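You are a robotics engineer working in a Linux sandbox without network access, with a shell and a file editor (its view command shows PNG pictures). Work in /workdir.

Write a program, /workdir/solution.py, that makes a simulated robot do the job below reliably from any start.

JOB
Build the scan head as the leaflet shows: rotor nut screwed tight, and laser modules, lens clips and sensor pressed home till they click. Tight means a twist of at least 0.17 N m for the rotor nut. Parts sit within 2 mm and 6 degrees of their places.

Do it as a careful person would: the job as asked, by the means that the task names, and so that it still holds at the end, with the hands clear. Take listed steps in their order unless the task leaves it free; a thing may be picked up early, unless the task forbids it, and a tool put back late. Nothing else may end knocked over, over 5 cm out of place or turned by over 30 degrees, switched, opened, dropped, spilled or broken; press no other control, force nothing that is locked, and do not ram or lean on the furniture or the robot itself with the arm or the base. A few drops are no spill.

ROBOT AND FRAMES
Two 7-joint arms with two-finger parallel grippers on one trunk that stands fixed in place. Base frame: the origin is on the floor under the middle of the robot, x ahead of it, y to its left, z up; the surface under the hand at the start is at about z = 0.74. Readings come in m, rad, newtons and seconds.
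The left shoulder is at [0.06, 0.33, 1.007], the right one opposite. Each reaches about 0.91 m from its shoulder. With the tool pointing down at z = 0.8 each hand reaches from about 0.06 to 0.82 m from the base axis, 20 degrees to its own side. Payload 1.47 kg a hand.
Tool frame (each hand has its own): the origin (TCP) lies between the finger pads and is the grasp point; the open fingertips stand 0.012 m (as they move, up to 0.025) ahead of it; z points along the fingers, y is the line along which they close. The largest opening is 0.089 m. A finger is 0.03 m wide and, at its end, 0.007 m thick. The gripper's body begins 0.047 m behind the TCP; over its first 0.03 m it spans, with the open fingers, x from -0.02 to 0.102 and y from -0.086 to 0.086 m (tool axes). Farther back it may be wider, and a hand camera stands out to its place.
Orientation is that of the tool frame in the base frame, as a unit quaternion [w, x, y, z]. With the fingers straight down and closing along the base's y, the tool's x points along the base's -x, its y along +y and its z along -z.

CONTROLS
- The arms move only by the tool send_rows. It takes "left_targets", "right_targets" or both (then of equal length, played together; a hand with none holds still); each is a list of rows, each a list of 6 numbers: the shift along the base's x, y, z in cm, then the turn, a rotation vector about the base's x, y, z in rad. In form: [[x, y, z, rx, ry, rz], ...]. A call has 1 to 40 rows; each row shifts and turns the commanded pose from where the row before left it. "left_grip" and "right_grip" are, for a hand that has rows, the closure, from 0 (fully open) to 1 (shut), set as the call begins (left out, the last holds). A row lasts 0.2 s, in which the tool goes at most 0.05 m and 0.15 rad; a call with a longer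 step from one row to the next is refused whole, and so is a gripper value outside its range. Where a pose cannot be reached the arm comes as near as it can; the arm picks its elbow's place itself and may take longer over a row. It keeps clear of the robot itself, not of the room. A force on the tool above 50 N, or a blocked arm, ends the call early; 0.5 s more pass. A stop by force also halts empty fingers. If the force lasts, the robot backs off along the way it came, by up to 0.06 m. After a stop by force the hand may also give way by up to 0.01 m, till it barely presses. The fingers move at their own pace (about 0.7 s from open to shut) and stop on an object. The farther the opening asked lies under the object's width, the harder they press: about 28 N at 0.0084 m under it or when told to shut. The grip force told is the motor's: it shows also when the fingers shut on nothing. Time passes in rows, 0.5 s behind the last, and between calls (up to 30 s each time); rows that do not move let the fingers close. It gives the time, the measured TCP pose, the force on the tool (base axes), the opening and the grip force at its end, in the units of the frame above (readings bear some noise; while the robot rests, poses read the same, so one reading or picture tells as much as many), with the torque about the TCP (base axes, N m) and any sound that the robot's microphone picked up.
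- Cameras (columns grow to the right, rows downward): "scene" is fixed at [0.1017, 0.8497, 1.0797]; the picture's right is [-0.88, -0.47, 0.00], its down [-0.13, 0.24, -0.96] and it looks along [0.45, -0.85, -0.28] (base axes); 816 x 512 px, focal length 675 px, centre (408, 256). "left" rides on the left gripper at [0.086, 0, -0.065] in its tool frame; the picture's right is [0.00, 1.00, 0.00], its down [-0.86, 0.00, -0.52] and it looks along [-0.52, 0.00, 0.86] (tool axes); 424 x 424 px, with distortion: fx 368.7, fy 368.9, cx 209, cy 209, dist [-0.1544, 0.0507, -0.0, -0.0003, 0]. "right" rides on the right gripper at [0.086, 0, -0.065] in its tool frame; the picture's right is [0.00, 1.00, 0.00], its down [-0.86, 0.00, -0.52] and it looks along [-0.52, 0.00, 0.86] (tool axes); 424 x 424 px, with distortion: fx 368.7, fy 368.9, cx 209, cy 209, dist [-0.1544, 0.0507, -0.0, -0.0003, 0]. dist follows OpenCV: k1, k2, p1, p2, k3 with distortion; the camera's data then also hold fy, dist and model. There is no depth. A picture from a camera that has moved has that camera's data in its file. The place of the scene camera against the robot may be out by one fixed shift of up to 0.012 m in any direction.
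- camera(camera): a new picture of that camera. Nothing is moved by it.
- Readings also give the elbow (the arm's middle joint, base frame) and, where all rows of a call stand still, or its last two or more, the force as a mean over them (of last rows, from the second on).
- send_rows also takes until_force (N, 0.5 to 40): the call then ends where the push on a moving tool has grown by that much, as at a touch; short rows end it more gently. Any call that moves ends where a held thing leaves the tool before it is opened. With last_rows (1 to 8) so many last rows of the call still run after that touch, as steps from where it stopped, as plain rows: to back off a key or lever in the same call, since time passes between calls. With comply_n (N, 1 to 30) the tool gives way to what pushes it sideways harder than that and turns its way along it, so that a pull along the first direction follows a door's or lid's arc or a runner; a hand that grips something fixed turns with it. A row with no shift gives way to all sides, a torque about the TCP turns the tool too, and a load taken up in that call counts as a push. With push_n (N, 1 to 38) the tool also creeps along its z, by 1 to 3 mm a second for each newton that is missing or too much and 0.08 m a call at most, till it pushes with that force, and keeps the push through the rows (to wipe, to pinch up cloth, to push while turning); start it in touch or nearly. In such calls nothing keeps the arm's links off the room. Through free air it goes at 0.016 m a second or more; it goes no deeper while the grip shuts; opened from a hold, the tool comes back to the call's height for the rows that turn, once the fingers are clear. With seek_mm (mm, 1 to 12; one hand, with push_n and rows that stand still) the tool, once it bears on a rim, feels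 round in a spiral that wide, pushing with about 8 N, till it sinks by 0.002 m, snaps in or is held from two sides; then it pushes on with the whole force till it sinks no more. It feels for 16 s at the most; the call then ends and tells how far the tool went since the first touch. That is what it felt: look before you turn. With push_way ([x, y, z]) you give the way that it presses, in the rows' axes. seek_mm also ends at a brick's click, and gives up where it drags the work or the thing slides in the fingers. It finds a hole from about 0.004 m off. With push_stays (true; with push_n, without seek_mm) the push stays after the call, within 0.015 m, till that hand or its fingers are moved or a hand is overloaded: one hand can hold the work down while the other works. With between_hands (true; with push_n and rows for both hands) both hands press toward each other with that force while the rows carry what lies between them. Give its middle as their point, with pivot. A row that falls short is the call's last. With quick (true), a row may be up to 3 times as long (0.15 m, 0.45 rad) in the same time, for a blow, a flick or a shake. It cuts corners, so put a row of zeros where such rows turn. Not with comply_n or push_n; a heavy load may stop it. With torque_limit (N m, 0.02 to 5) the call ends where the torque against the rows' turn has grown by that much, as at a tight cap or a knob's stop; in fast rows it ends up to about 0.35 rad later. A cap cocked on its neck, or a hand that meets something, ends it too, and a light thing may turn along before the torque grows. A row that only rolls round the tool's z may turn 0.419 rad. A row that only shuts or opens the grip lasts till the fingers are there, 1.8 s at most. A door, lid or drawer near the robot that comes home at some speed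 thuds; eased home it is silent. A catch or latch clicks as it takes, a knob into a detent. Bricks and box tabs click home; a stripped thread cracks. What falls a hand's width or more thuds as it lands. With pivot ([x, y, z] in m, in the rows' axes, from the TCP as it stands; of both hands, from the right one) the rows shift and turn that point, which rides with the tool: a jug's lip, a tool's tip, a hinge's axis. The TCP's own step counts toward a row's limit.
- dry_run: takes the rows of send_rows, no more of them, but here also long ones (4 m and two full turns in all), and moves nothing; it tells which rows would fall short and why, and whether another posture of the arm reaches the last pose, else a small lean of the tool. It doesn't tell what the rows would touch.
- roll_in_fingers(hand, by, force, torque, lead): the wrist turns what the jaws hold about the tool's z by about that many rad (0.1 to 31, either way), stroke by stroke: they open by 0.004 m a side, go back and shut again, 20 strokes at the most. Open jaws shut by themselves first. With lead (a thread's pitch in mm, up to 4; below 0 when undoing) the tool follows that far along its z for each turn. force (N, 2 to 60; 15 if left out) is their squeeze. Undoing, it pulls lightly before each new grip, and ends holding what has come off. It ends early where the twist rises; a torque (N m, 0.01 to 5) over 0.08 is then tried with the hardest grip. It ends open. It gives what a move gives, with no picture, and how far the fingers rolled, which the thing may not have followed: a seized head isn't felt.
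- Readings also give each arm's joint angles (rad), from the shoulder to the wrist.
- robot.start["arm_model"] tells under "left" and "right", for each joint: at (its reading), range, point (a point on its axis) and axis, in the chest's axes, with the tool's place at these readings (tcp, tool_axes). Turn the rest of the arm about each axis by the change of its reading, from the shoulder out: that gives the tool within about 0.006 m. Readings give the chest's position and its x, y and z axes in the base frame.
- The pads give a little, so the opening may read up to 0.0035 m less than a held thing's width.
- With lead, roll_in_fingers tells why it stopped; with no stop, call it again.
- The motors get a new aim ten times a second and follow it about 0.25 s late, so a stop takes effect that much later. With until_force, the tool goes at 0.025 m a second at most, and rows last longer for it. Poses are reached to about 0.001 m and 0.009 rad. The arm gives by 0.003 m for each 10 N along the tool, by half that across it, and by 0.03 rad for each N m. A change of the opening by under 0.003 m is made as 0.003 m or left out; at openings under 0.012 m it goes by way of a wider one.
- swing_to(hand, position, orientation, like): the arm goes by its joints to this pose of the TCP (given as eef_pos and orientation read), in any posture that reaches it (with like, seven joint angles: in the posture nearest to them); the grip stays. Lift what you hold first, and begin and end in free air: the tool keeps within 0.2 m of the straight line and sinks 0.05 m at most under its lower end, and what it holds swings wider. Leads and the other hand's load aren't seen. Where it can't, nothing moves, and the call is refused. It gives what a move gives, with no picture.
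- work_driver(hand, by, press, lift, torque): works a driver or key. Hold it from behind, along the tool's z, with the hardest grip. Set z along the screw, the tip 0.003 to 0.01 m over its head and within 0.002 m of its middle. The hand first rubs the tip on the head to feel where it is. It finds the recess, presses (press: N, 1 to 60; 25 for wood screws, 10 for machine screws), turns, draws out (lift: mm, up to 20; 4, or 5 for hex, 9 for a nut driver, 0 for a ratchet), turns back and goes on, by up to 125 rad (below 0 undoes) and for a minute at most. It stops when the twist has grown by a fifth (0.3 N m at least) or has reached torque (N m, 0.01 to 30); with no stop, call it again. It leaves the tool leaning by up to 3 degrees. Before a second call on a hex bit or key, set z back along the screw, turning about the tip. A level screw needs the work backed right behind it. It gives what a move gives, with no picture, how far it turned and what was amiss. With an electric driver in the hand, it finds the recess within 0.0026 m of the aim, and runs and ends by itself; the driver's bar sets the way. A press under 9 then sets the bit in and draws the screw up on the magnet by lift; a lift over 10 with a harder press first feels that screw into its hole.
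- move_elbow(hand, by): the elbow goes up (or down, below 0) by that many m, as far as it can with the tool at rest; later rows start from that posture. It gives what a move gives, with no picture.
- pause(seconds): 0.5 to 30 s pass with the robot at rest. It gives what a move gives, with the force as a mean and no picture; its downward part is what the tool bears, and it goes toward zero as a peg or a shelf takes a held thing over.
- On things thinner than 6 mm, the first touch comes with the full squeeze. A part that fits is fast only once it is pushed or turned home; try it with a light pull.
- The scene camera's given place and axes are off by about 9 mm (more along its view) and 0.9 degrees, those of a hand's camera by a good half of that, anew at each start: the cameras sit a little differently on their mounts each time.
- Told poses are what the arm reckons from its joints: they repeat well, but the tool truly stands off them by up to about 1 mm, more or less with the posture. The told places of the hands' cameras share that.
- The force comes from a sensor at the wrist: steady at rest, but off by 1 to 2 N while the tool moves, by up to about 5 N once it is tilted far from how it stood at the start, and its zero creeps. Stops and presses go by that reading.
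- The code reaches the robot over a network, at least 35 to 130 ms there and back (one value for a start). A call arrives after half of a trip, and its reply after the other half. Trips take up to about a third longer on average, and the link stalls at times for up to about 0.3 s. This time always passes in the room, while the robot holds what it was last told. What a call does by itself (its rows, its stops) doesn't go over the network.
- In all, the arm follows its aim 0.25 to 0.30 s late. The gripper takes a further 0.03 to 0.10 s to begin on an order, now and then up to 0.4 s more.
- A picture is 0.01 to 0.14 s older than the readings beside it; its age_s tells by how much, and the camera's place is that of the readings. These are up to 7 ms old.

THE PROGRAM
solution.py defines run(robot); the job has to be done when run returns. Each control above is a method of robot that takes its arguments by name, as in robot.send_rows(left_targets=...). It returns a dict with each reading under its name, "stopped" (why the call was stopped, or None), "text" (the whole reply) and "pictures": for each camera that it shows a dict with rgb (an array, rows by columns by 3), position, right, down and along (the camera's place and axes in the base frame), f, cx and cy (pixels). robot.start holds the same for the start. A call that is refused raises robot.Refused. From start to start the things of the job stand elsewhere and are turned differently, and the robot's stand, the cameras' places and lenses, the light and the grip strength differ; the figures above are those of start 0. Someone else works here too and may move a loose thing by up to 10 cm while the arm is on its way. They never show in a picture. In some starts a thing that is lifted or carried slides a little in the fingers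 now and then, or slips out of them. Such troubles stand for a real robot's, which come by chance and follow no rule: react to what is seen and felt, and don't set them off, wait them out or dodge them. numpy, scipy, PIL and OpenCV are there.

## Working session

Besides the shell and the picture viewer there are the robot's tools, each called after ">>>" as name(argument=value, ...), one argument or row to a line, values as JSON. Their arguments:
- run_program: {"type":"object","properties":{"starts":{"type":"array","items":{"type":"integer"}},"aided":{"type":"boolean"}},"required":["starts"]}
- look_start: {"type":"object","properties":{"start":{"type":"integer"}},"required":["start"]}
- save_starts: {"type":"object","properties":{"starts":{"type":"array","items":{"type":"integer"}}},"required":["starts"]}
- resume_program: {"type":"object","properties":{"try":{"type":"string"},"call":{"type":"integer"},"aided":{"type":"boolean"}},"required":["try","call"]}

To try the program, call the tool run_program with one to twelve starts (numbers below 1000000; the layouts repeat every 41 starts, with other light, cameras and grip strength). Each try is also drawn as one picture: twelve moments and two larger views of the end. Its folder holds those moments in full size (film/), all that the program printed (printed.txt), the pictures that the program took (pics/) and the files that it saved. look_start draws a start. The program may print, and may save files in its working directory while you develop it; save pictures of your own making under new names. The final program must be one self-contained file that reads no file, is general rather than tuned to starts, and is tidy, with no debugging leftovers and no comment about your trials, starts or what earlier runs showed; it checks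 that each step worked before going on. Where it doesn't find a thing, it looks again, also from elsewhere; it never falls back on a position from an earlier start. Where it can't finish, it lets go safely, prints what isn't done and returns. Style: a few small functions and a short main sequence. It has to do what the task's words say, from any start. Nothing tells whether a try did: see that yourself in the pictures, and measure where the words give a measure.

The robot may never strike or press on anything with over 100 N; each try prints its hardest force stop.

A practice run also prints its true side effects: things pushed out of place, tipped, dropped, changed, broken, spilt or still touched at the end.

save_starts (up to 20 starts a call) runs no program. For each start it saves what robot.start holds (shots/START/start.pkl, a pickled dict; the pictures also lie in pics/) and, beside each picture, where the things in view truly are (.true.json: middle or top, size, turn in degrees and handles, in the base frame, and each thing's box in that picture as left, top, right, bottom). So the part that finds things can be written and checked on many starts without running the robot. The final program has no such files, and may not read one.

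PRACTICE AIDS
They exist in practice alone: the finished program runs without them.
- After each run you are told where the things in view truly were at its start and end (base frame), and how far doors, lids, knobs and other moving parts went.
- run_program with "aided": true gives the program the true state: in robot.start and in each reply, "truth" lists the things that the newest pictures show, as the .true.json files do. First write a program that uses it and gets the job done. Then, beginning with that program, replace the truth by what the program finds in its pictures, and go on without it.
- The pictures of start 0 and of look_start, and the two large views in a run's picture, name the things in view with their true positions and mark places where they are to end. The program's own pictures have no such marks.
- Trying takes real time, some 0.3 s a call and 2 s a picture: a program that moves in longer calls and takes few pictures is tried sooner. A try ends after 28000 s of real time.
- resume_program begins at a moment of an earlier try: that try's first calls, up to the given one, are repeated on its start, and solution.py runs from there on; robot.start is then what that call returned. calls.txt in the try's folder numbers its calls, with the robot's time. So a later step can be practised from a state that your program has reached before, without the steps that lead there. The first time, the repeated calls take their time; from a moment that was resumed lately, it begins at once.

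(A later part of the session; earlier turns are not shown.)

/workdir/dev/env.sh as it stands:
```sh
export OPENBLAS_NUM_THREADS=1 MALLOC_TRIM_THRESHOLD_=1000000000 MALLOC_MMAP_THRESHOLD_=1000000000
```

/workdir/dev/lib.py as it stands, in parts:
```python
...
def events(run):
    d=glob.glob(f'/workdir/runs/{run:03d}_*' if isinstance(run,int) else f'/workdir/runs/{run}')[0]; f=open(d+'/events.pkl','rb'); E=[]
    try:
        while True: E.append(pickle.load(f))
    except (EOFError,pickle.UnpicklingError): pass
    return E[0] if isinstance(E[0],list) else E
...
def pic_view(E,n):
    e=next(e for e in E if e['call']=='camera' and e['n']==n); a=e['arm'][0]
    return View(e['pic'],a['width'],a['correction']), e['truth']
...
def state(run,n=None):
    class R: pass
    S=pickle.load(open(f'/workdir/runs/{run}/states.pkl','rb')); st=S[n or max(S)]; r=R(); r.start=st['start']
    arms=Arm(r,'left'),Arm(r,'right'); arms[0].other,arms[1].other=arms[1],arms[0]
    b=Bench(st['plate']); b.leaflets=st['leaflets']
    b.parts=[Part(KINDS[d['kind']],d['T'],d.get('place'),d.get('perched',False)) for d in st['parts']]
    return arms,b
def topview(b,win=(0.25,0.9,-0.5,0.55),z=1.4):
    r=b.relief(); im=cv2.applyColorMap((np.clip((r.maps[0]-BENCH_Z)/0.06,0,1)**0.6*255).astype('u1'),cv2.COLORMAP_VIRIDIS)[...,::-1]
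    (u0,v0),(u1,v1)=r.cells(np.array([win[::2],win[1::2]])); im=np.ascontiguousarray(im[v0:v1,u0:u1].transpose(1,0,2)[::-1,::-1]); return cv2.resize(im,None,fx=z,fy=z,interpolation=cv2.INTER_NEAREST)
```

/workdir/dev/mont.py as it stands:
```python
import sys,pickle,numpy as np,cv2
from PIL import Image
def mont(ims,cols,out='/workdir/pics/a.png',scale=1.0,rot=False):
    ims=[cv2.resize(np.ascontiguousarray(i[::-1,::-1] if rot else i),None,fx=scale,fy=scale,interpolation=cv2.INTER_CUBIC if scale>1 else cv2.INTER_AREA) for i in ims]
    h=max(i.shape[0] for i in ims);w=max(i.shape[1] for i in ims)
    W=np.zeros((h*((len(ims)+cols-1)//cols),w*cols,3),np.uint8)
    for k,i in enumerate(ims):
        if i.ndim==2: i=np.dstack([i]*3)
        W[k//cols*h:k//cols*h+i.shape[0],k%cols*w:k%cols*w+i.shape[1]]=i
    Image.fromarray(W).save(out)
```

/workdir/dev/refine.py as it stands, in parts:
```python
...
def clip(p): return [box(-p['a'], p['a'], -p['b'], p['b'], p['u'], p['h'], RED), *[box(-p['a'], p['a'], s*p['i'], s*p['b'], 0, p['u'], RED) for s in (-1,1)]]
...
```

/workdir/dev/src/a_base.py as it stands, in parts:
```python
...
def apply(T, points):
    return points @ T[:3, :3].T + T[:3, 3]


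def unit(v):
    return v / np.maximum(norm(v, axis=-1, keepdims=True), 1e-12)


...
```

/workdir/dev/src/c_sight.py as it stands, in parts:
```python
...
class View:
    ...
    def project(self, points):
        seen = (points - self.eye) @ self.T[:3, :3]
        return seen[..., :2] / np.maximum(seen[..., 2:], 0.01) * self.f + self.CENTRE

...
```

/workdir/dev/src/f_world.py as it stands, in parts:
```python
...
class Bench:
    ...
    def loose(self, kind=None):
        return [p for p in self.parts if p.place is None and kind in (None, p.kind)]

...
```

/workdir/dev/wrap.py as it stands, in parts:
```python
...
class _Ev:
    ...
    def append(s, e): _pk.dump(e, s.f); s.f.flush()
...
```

```bash
cd /workdir/dev; . ./env.sh; awk '/n=760 /,/n=84[0-9] /' /workdir/runs/024_start22/log.txt | grep -vE "plate_seen|grip" | cut -c1-190 | head -50; cat > t37.py <<'E'
from lib import *
arms,b=state('024_start22',760)
for p in b.loose(): print(p.kind.name,p.middle*1e3,p.T[2,:3],apply(inv(b.plate),p.middle)*1e3)
mont([topview(b,(0.2,0.85,-0.7,0.3),1)],1)
E
python t37.py
```

```text
 > install [] n=760 real=2304 cpu=679
  > inspect ['lens clip'] n=760 real=2304 cpu=679
   #764 send l 4 {'until_force': 8} t=1899 p=[498.2 326.4 863.7] F=[ 0.7 -0.4  0.6] M=[0.04 0.12 0.01] w=29.9  
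  > next_step ['lens clip'] n=765 real=2314 cpu=682
   step None
  > way_out ['lens clip'] n=765 real=2316 cpu=683
   step None
  > making_room ['lens clip'] n=765 real=2318 cpu=684
   > way_out ['lens clip'] n=765 real=2318 cpu=684
    step None
  > inspect ['lens clip'] n=765 real=2319 cpu=684
  > next_step ['lens clip'] n=770 real=2326 cpu=685
   step ('right', 'lean', 0, 0, 'w', 0.0298, 'place', None, 0.2, 'at [ 339.4  -251.98  746.89] up [ 1. -0. -0.] to [ 398.47 -419.32  746.9 ]')
  > pick ['right', 'lens clip'] n=770 real=2335 cpu=689
   #773 send r 1 {'until_force': 8} t=1920 p=[ 338.7 -252.1  802.5] F=[ 0.7  0.1 -0.1] M=[-0.01  0.1   0.01] w=40.0  
   fit[pick] pic#774 share=0.85/101 moved=[ 0.1  -0.36 -0.04  0.    0.03  0.06] 
   #775 send r 2 {'until_force': 5} t=1922 p=[ 339.2 -252.2  767.2] F=[0.4 0.3 0. ] M=[-0.04  0.06  0.01] w=40.0  
  > set_down ['right'] n=776 real=2339 cpu=689
   #780 send r 1 {'until_force': 8} t=1931 p=[ 402.1 -411.1  797.1] F=[0.6 0.1 0. ] M=[-0.01  0.1   0.01] w=29.7  
   #781 send r 10 {'until_force': 3} t=1933 p=[ 402.2 -411.4  778.1] F=[-0.4  0.2  2.9] M=[-0.06  0.09  0.01] w=0.0 STOP the force on the tool changed by as much as was asked 
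   TROUBLE set_down a lens clip has slipped out
  > recover ['right'] n=781 real=2345 cpu=690
   LOSE lens clip [ 402.23 -411.27  757.65]
   > hunt ['lens clip'] n=784 real=2346 cpu=690
    fallen views=4 ev=10.2 3.9 share=0.99
    HUNT lens clip 0.09 (array([ 388.3 , -417.95,  746.9 ]), array([1., 0., 0.]), False) (array([ -89.7 , -197.95,  -20.1 ]), 0)
  > inspect ['lens clip'] n=793 real=2384 cpu=703
  > next_step ['lens clip'] n=795 real=2406 cpu=712
   step ('right', 'lean', 65, 25, 'w', 0.0298, 'place', None, 0.44, 'at [ 388.99 -418.16  746.84] up [ 1. -0. -0.] to [ 438.7  -418.63  740.  ]')
  > pick ['right', 'lens clip'] n=795 real=2418 cpu=717
   #800 send r 2 {'until_force': 8} t=1989 p=[ 399.9 -397.1  803.2] F=[-2.4  1.2 -1.9] M=[-0.29 -0.07  0.38] w=40.0  
   fit[pick] pic#801 share=0.96/76 moved=[ 0.12 -0.28 -0.14 -0.01  0.01  0.16] 
   #802 send r 2 {'until_force': 5} t=1991 p=[ 399.2 -397.4  767.9] F=[-2.2  1.1 -2. ] M=[-0.3  -0.05  0.35] w=40.0  
  > set_down ['right'] n=803 real=2426 cpu=717
   #806 send r 2 {'until_force': 8} t=2000 p=[ 459.6 -415.2  803.6] F=[ 1.   0.5 -1.5] M=[-0.07  0.2   0.03] w=29.7  
   #807 send r 10 {'until_force': 3} t=2003 p=[ 459.6 -415.3  773.4] F=[ 1.   0.4 -1.3] M=[-0.07  0.25  0.03] w=29.7 STOP the force on the tool changed by as much as was asked 
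  > inspect ['lens clip'] n=809 real=2433 cpu=718
  > next_step ['lens clip'] n=811 real=2465 cpu=729
   step ('right', 'lean', 65, 25, 'w', 0.0298, 'place', None, 0.44, 'at [ 626.65 -420.08  746.84] up [ 1.  0. -0.] to [ 634.1  -394.76  740.  ]')
  > pick ['right', 'lens clip'] n=811 real=2474 cpu=733
   #816 send r 4 {'until_force': 8} t=2036 p=[ 627.3 -396.5  802.9] F=[-3.2  1.  -0.5] M=[-0.13 -0.21  0.44] w=39.6  
   fit[pick] pic#817 share=0.95/75 moved=[ 0.55 -0.08 -0.26 -0.   -0.   -0.05] 
   #818 send r 2 {'until_force': 5} t=2038 p=[ 627.8 -396.4  767.9] F=[-3.4  1.1 -0.7] M=[-0.15 -0.23  0.47] w=39.6  
   TROUBLE pick the fingers missed a lens clip
  > inspect ['lens clip'] n=821 real=2484 cpu=734
   LOSE lens clip [ 627.2  -420.16  746.58]
   > hunt ['lens clip'] n=821 real=2484 cpu=734
    fallen views=4 ev=-4.9 -5.2 share=0.08
    HUNT lens clip 0.025 None None
  > inspect ['lens clip'] n=830 real=2499 cpu=739
sensor [ 356.36 -298.99  749.17] [1. 0. 0.] [ 179.27 -143.28   -4.07]
lens clip [ 339.3  -249.87  746.92] [ 1.  0. -0.] [ 130.18 -160.43   -6.38]
lens clip [ 625.52 -412.24  746.9 ] [ 1.  0. -0.] [292.04 126.08  -6.15]
lens clip [497.01 349.18 748.97] [ 0. -0.  1.] [-469.16   -3.79   -5.09]
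```

View /workdir/pics/a.png

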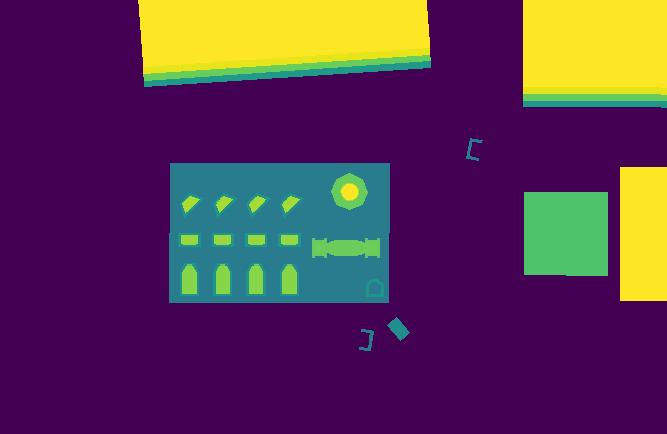

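```bash
cd /workdir/dev; . ./env.sh; python brief.py 024_start22 16 4000 | head -1 | cut -c1100-2600 | sed -E 's/HUNT lens clip 0.1 None None \| /H /g'; cat > t38.py <<'E'
from lib import *
E=events('024_start22'); cams=[e for e in E if e['call']=='camera']
ims=[np.clip(pic_view(E,n)[0].rgb,0,255).astype('u1') for n in (765,817)]
arms,b=state('024_start22',760); c=apply(b.plate,np.array([-.5,.05,0])); best=[]
for e in cams:
    if e['arm']:
        p=e['pic']; d=unit(c-p['position'])@p['along']; best.append((d,e['n']))
v=pic_view(E,max(best)[1])[0]; im=np.clip(v.rgb,0,255).astype('u1')
for x0,x1,y0,y1 in ((-.54,-.46,-.04,.17),):
    P=v.project(apply(b.plate,np.array([[x0,y0,-.014],[x1,y0,-.014],[x1,y1,-.014],[x0,y1,-.014]]))); cv2.polylines(im,[P.astype('i4')],True,(0,255,255))
mont(ims+[im],3)
E
python t38.py
```

```text
(no output)
```

View /workdir/pics/a.png

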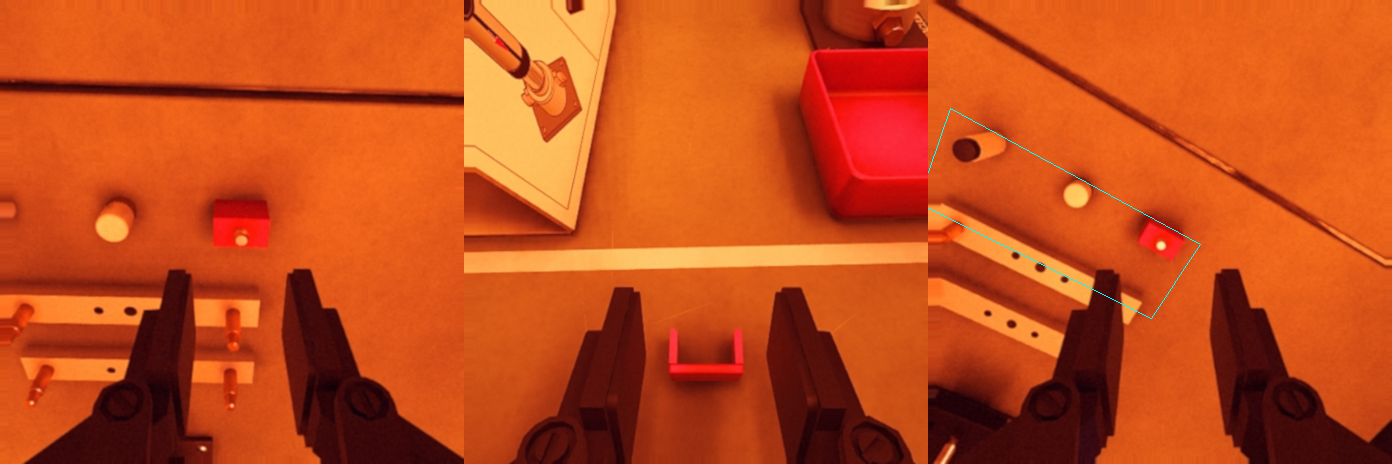

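```bash
cd /workdir; cd dev; ls; wc -l src/*.py; cat build.sh env.sh
```

```text
bench0.pkl
bench1.pkl
bench10.pkl
bench11.pkl
bench2.pkl
bench3.pkl
bench4.pkl
bench5.pkl
bench6.pkl
bench7.pkl
bench8.pkl
bench9.pkl
brief.py
brief.sh
build.sh
cache
cal.pkl
droppose.pkl
drops.pkl
e1.py
ed.py
env.sh
exp1.py
explib.py
fitfing.py
fitparts.py
fitplate.py
geo.py
layouts.pkl
layouts.py
lib.py
mont.py
o0.txt
o1.txt
plate.pkl
refine.py
show.py
src
src_022
src_023
stats.py
t1.py
t10.py
t11.py
t12.py
t13.py
t14.py
t15.py
t16.py
t17.py
t18.py
t19.py
t2.py
t20.py
t21.py
t22.py
t23.py
t24.py
t25.py
t26.py
t27.py
t28.py
t29.py
t3.py
t30.py
t31.py
t32.py
t33.py
t34.py
t35.py
t36.py
t37.py
t38.py
t4.py
t5.py
t6.py
t7.py
t8.py
t9.py
v0.py
wrap.py
x1.py
x2.py
x3.py
   85 src/a_base.py
  223 src/b_shapes.py
  183 src/c_sight.py
  104 src/d_arm.py
  155 src/e_find.py
  101 src/f_world.py
  175 src/g_plan.py
  225 src/h_travel.py
  135 src/i_acts.py
   82 src/z_main.py
 1468 total
#!/bin/bash
# build.sh            -> clean solution;  build.sh dev [exp.py] -> with logging
cd /workdir/dev
if [ "$1" = dev ]; then cat src/*.py wrap.py $2 > ../solution.py; else cat src/*.py > ../solution.py; fi
python -m py_compile ../solution.py && wc -l ../solution.py
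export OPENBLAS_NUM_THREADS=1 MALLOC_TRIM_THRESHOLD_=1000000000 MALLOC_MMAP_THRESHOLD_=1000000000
```

```bash
cd /workdir/dev; wc -c src/*.py; cat src/a_base.py src/b_shapes.py
```

```text
 2109 src/a_base.py
11667 src/b_shapes.py
 9821 src/c_sight.py
 5279 src/d_arm.py
 7999 src/e_find.py
 4686 src/f_world.py
 9380 src/g_plan.py
10850 src/h_travel.py
 5461 src/i_acts.py
 3269 src/z_main.py
70521 total
"""Builds the scan head: mirrors, collimators, lasers, rotor, long lens, clips and sensor.

Every part is found by fitting its shape to the hand cameras' pictures, stood upright if it
lies, lined up with its place by sight, and put in by feel. Poses are 4 x 4 matrices in the
base frame, in m; shapes are drawn in mm.
"""
from contextlib import suppress
from dataclasses import dataclass
from functools import cache
from itertools import combinations, product

import cv2
import numpy as np
from numpy.linalg import inv, norm
from scipy.optimize import least_squares
from scipy.spatial.distance import cdist
from scipy.spatial.transform import Rotation

MM = 0.001
X, Y, Z = np.eye(3)


class Trouble(Exception):
    """A step did not work out."""


class Lost(Exception):
    """The job can't be finished."""


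class NoWay(Trouble):
    """The arm can't get there."""


# ---------------------------------------------------------------- geometry

def rot(vector):
    return Rotation.from_rotvec(vector).as_matrix()


def rotvec(matrix):
    return Rotation.from_matrix(matrix).as_rotvec()


def pose(position=(0, 0, 0), rotation=np.eye(3)):
    T = np.eye(4)
    T[:3, :3], T[:3, 3] = rotation, position
    return T


def spin(degrees):
    return pose(rotation=rot(Z * np.radians(degrees)))


def raised(T, height):
    return pose(Z * height) @ T


def apply(T, points):
    return points @ T[:3, :3].T + T[:3, 3]


def unit(v):
    return v / np.maximum(norm(v, axis=-1, keepdims=True), 1e-12)


def nudged(T, twist):
    """T shifted and turned about its own origin, both in the outer frame's axes."""
    return pose(T[:3, 3] + twist[:3], rot(twist[3:]) @ T[:3, :3])


def offset(A, B):
    """The twist that nudges B into A."""
    return np.r_[A[:3, 3] - B[:3, 3], rotvec(A[:3, :3] @ B[:3, :3].T)]


def align(a, b):
    """The least turn that takes the direction a to b."""
    axis = np.cross(a, b)
    return rot((unit(axis) if norm(axis) > 1e-9 else X) * np.arctan2(norm(axis), a @ b))


DOWN = np.diag([-1.0, 1.0, -1.0])
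MOUNT = pose([0.086, 0, -0.065], rot(-Y * 0.5446) @ rot(Z * np.pi / 2))


# ---------------------------------------------------------------- shapes

BENCH, PLATE, WHITE, BLACK, RED, METAL, BRASS, SHINY, GREY = range(9)
TONES = np.array([  # colour under the room's amber light: of a side, and of a top
    [(205, 88, 30), (205, 88, 30)], [(190, 80, 35), (255, 190, 95)],
    [(215, 105, 52), (250, 190, 95)], [(50, 12, 14), (85, 25, 22)],
    [(175, 8, 12), (250, 40, 65)], [(220, 115, 45), (220, 115, 45)],
    [(200, 100, 35), (255, 180, 110)], [(140, 140, 255), (255, 255, 255)], [(60, 12, 12), (135, 38, 22)]], float)
UPRIGHT = (0, 2, 1)  # axes for an outline that is drawn in x and z
INK = 0.004          # mm that a flat mark stands out


def prism(outline, low, high, material, axes=(0, 1, 2)):
    """A convex piece: two rings of corners and a material."""
    rings = np.zeros((2, len(outline), 3))
    rings[..., axes[:2]] = outline
    rings[..., axes[2]] = [[low], [high]]
    return rings * MM, material


def mirrored(*right_half):
    """The outline that has these corners and their mirror images in x."""
    half = np.array(right_half, float)
    return np.vstack([half, half[::-1] * (-1, 1)])


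def box(x0, x1, y0, y1, z0, z1, material=BLACK):
    return prism([(x0, y0), (x1, y0), (x1, y1), (x0, y1)], z0, z1, material)


def disc(radius, corners=20, at=(0, 0)):
    angles = np.arange(corners) * 2 * np.pi / corners
    return np.c_[np.cos(angles), np.sin(angles)] * radius + at


def grown(outline, by):
    along = unit(np.roll(outline, -1, 0) - outline)
    out = np.c_[along[:, 1], -along[:, 0]]
    before = np.roll(out, 1, 0)
    return outline + by * (out + before) / (1 + (out * before).sum(1))[:, None]


def placed(pieces, T):
    return [(apply(T, rings), material) for rings, material in pieces]


def wall(inner, outer, height, material):
    return [prism([inner[i - 1], outer[i - 1], outer[i], inner[i]], 0, height, material) for i in range(len(inner))]


class Model:
    """Convex pieces, kept as planes (to cast rays) and as points along their edges."""

    def __init__(self, pieces, spacing=1.5 * MM):
        self.materials = np.array([material for _, material in pieces])
        self.middles = np.array([rings.mean((0, 1)) for rings, _ in pieces])
        self.radii = np.array([norm(r - r.mean((0, 1)), axis=2).max() for r, _ in pieces])
        self.hulls = [rings.reshape(-1, 3) for rings, _ in pieces]
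        self.corners = np.vstack(self.hulls)
        self.planes, starts, ends = [], [], []
        for middle, ((a, b), _) in zip(self.middles, pieces):
            cap = np.cross(a[1] - a[0], a[2] - a[0])
            normals = unit(np.vstack([np.cross(np.roll(a, -1, 0) - a, b - a), cap, cap]))
            on = np.vstack([a, a[0], b[0]])
            normals *= np.sign(((on - middle) * normals).sum(1))[:, None]
            self.planes.append(np.c_[normals, (normals * on).sum(1)])
            starts += [a, b, a]
            ends += [np.roll(a, -1, 0), np.roll(b, -1, 0), b]
        starts, runs = np.vstack(starts), np.vstack(ends) - np.vstack(starts)
        counts = (norm(runs, axis=1) / spacing + 0.6).astype(int)
        edge = np.repeat(np.arange(len(runs)), counts)
        share = (np.arange(len(edge)) - (np.cumsum(counts) - counts)[edge] + 0.5) / counts[edge]
        self.points = starts[edge] + runs[edge] * share[:, None]
        self.tangents = unit(runs[edge])


MIRROR_FOOT = mirrored((14, -6), (8, 6))
COLLIMATOR_FOOT = mirrored((12, -6), (12, 6))
LASER_FOOT = mirrored((10, -20), (10, 10.5), (5, 20))
SENSOR_FOOT = mirrored((9, -9), (9, 3), (3, 9))
LENS_BULGE = [(side * x, side * (6.9 + 5 * (1 - (x / 27.8) ** 2)))
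              for side in (-1, 1) for x in np.linspace(-27.8, 27.8, 9)]
COLUMNS, SPINDLE = (-135, -85, -35, 15), (105, 62)
BENCH_Z, PLATE_THICKNESS = 0.74, 14 * MM


def seat(x, y, z=0, degrees=0):
    return pose(np.array([x, y, z]) * MM) @ spin(degrees)


@dataclass(eq=False)
class Kind:
    """A sort of part. Its frame stands in the middle of its foot, z up."""
    name: str
    solids: list       # what the fingers meet
    marks: list        # what only shows
    seats: list        # its places on the plate
    folds: int         # how many turns about z look the same
    rests: list        # the directions that are up when it is laid out
    falls: list        # others that can be up after a fall
    grips: list        # lines to shut the fingers along, those good for fitting first
    fitting: int       # how many of the grips are good for fitting
    bare: float        # mm of its foot that the fingers leave free while fitting
    entry: float       # mm above its place at which it meets the rim or the shaft
    clicks: bool = False

    def __post_init__(self):
        pieces, body, material = self.solids + self.marks, Model(self.solids, MM), self.solids[0][1]
        self.model, self.coarse = Model(pieces), Model(pieces, 3 * MM)
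        self.colour = {SHINY: WHITE, GREY: BLACK}.get(material, material)
        self.body, self.outline = body.corners, np.vstack([body.corners, body.points])
        self.middle = (self.body.min(0) + self.body.max(0)) / 2
        self.radius = norm(self.body - self.middle, axis=1).max()

    def resting(self, up, x, y, degrees):
        """Its pose on the bench, with its middle over x, y."""
        R = rot(Z * np.radians(degrees)) @ align(up, Z)
        return pose([x, y, BENCH_Z - (self.body @ up).min()] - R @ self.middle * (1, 1, 0), R)

    def lies(self, x, y, fallen):
        """Its poses on the bench over x, y, a small turn apart; with those after a fall, if asked."""
        return [self.resting(up, x, y, degrees) for up in self.rests + self.falls * fallen
                for degrees in np.arange(0, 360 / self.folds if up[2] else 360, np.degrees(0.0045 / self.radius))]

    def settled(self, T):
        """The pose in which it rests on the bare bench, if there is one close to this; else None."""
        up, middle = max(self.rests + self.falls, key=lambda up: up @ T[2, :3]), apply(T, self.middle)
        turn = rotvec(align(T[:3, :3] @ up, Z) @ T[:3, :3] @ align(up, Z).T)
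        flat = self.resting(up, *middle[:2], np.degrees(turn[2]))
        return flat if up @ T[2, :3] > 0.994 and norm(apply(flat, self.middle) - middle) < 3 * MM else None

    def holds_point(self, T, point):
        """Whether in this pose a point lies within its box."""
        return (abs(apply(inv(T), point) - self.middle) < np.ptp(self.body, axis=0) / 2 + 2 * MM).all()

    def alike(self, A, B, within):
        """Whether two poses of it look the same."""
        return cdist(apply(A, self.model.corners), apply(B, self.model.corners)).min(1).max() < within


MIRROR = Kind(
    "beam mirror", [prism(MIRROR_FOOT, 0, 34, WHITE)],
    [box(-10.9, 10.9, -5, -2.8, 34, 34.5), box(-10.7, 10.7, -6.4, -6, 10.7, 31.1),
     box(-9.2, 9.2, -6.4 - INK, -6, 12.2, 29.6, METAL),
     *[prism(disc(2.3, 8, (x, 24.5)), 6, 6.6, BLACK, UPRIGHT) for x in (-4, 4)]],
    [seat(x, 45, 0, 45) for x in COLUMNS], 1, [Z], [-Z, Y, -Y, X, -X, unit(2 * X - Y), unit(-2 * X - Y)], [Y, X, Z], 1, 17, 7)
COLLIMATOR = Kind(
    "collimator lens", [prism(mirrored((12, 0), (12, 31.2), (11.2, 32)), -6, 6, BLACK, UPRIGHT),
                        *[prism(disc(8.9, 16, (0, 22)), s * 6, s * 6.9, METAL, UPRIGHT) for s in (-1, 1)]], [],
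    [seat(x, -10) for x in COLUMNS], 2, [Z], [-Z, Y, X], [X, Y, Z], 1, 16, 7)
LASER = Kind(
    "laser module", [prism(LASER_FOOT, 0, 30, RED), prism(disc(3, 12, (0, 22)), 20, 22.8, BRASS, UPRIGHT)],
    [box(-7.9, 7.9, -15.1, 6.8, 29, 30 + INK, WHITE), prism([(-7.2, -7), (7.2, -7), (0, 5.8)], 29, 30 + 2 * INK, BLACK)],
    [seat(x, -70) for x in COLUMNS], 1, [Z, X, -X], [-Z, Y], [X, Z], 1, 14, 7, True)
FACETS = [rot(Z * np.pi / 8 * k) @ X for k in (1, 3, 5, 7)]
POLYGON = Kind(
    "polygon mirror", [prism(disc(27, 8), 0, 12, SHINY)],
    [prism(disc(18.9, 32), -INK, 12 + INK, WHITE), prism(disc(4.5, 16), -2 * INK, 12 + 2 * INK, BLACK)],
    [seat(*SPINDLE, 13.5)], 8, [Z], FACETS[:1], FACETS + [Z], 4, 2, 32)
AROUND = [rot(Z * np.pi / 6 * k) @ X for k in range(6)]
RING = Kind(
    "clamp ring", wall(disc(4.4, 24), disc(13.1, 24), 7.7, GREY), [],
    [seat(*SPINDLE, 25.5)], 12, [Z], [X], AROUND + [Z], 6, 1.5, 20)
NUT = Kind(
    "rotor nut", [prism(disc(11.7, 24), 0, 16, WHITE)], [prism(disc(4.5, 16), -INK, 16 + INK, BLACK)],
    [seat(*SPINDLE, 33.5)], 12, [Z], [X], AROUND + [Z], 6, 3, 12)
LENS = Kind(
    "long scan lens", [box(-45, 45, -6.9, 6.9, 0, 26, WHITE), prism(LENS_BULGE, 0, 26, WHITE)], [],
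    [seat(100, -22)], 2, [Z], [Y, X], [Y, Z], 1, 9, 25.6)
CLIP = Kind(
    "lens clip", [box(-6.9, 6.9, -14.9, 14.9, 14.3, 17.8, RED), *[box(-6.9, 6.9, s * 11.7, s * 14.9, 0, 14.3, RED) for s in (-1, 1)]], [],
    [seat(x, -22, 12.1) for x in (60, 140)], 2, [Z, X], [-Z, Y], [Y, X], 1, 11.7, 13.5, True)
SENSOR = Kind(
    "sensor", [prism(SENSOR_FOOT, 0, 30, WHITE)],
    [box(-1.9, 1.9, 9, 9.3, 12.8, 26), prism([(-4.9, -5), (4.9, -5), (0, 5.7)], 29, 30 + INK, BLACK)],
    [seat(143, -82)], 1, [Z, X, -X], [-Z, Y, -Y, unit(X - Y), unit(-X - Y)], [X, Y, Z], 2, 14, 7, True)
KINDS = [MIRROR, COLLIMATOR, LASER, POLYGON, RING, NUT, LENS, CLIP, SENSOR]  # the leaflet's order
UNFASTENED = (MIRROR, COLLIMATOR)                                            # these only stand in their sockets


def fittings():
    """What stands on the bare plate: the spindle, the sockets and the brackets of the long lens."""
    pieces = [prism(disc(19.9, 32, SPINDLE), 0, 13.4, BLACK), prism(disc(4, 12, SPINDLE), 13.4, 45.5, METAL)]
    for kind, foot in ((MIRROR, MIRROR_FOOT), (COLLIMATOR, COLLIMATOR_FOOT),
                       (LASER, LASER_FOOT), (SENSOR, SENSOR_FOOT)):
        for place in kind.seats:
            pieces += placed(wall(grown(foot, 0.43), grown(foot, 3.8), 7, BLACK), place)
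    bracket = [box(45.45, 50.3, -11.4, 11.4, 0, 25.6)]
    for s in (-1, 1):
        bracket += [box(29.7, 50.3, s * 7.3, s * 11.4, 0, 25.6),
                    *[box(x, x + 2.7, s * 11.4, s * 14.2, 0, 22.8) for x in (29.7, 47.6)]]
    return pieces + placed(bracket, LENS.seats[0]) + placed(bracket, LENS.seats[0] @ spin(180))


BASE_PLATE = Model([box(-164.2, 164.2, -104.2, 104.2, -14, 0, PLATE), *fittings()], 2 * MM)


def leaning_card(x0, x1, y):
    """The room that a leaflet on its stand takes, in slices, from its lower edge back."""
    return [box(x0, x1, y + d, y + d + 10, -14, min(1.75 * d + 8, 255)) for d in range(0, 170, 10)]


LEAFLET = Model(leaning_card(-215, 215, -2), 1)
FURNITURE = Model([  # what stands fixed round the plate: a tray, a rig, another leaflet, the next table's work
    box(368, 492, -62, 62, -14, 22), box(512, 800, -100, 100, -14, 250), *leaning_card(365, 800, 190),
    box(-540, -460, -40, 170, -14, 50), box(-800, -540, -200, 400, -14, 200)], 1)


def fingertip(width):
    """How far ahead of the TCP the fingers end at this opening."""
    return np.sqrt(0.055 ** 2 - (width - 0.018) ** 2 / 4) - 0.030


def hand_pieces(width, gap=0):
    """Boxes round the fingers, as they open from this width by a gap a side, and round the rest of the hand."""
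    shut, w, tip = width / MM / 2, (width / 2 + gap) / MM, fingertip(width) / MM
    fingers = [box(-16, 16, side * shut, side * (w + thickness), tip - back, tip - front)
               for side in (-1, 1) for thickness, front, back in ((7.5, 0, 6), (11, 5, 13), (14, 12, 45))]
    return fingers, [box(-18, 18, -w - 24, w + 24, -60, tip - 40), box(-20, 20, -w - 42, w + 42, -100, tip - 54),
                     box(-38, 38, -54, 54, -150, -77), box(62, 103, -22, 22, -88, -47),
                     box(30, 80, -12, 12, -135, -62), box(-50, 50, -50, 50, -290, -150)]
```

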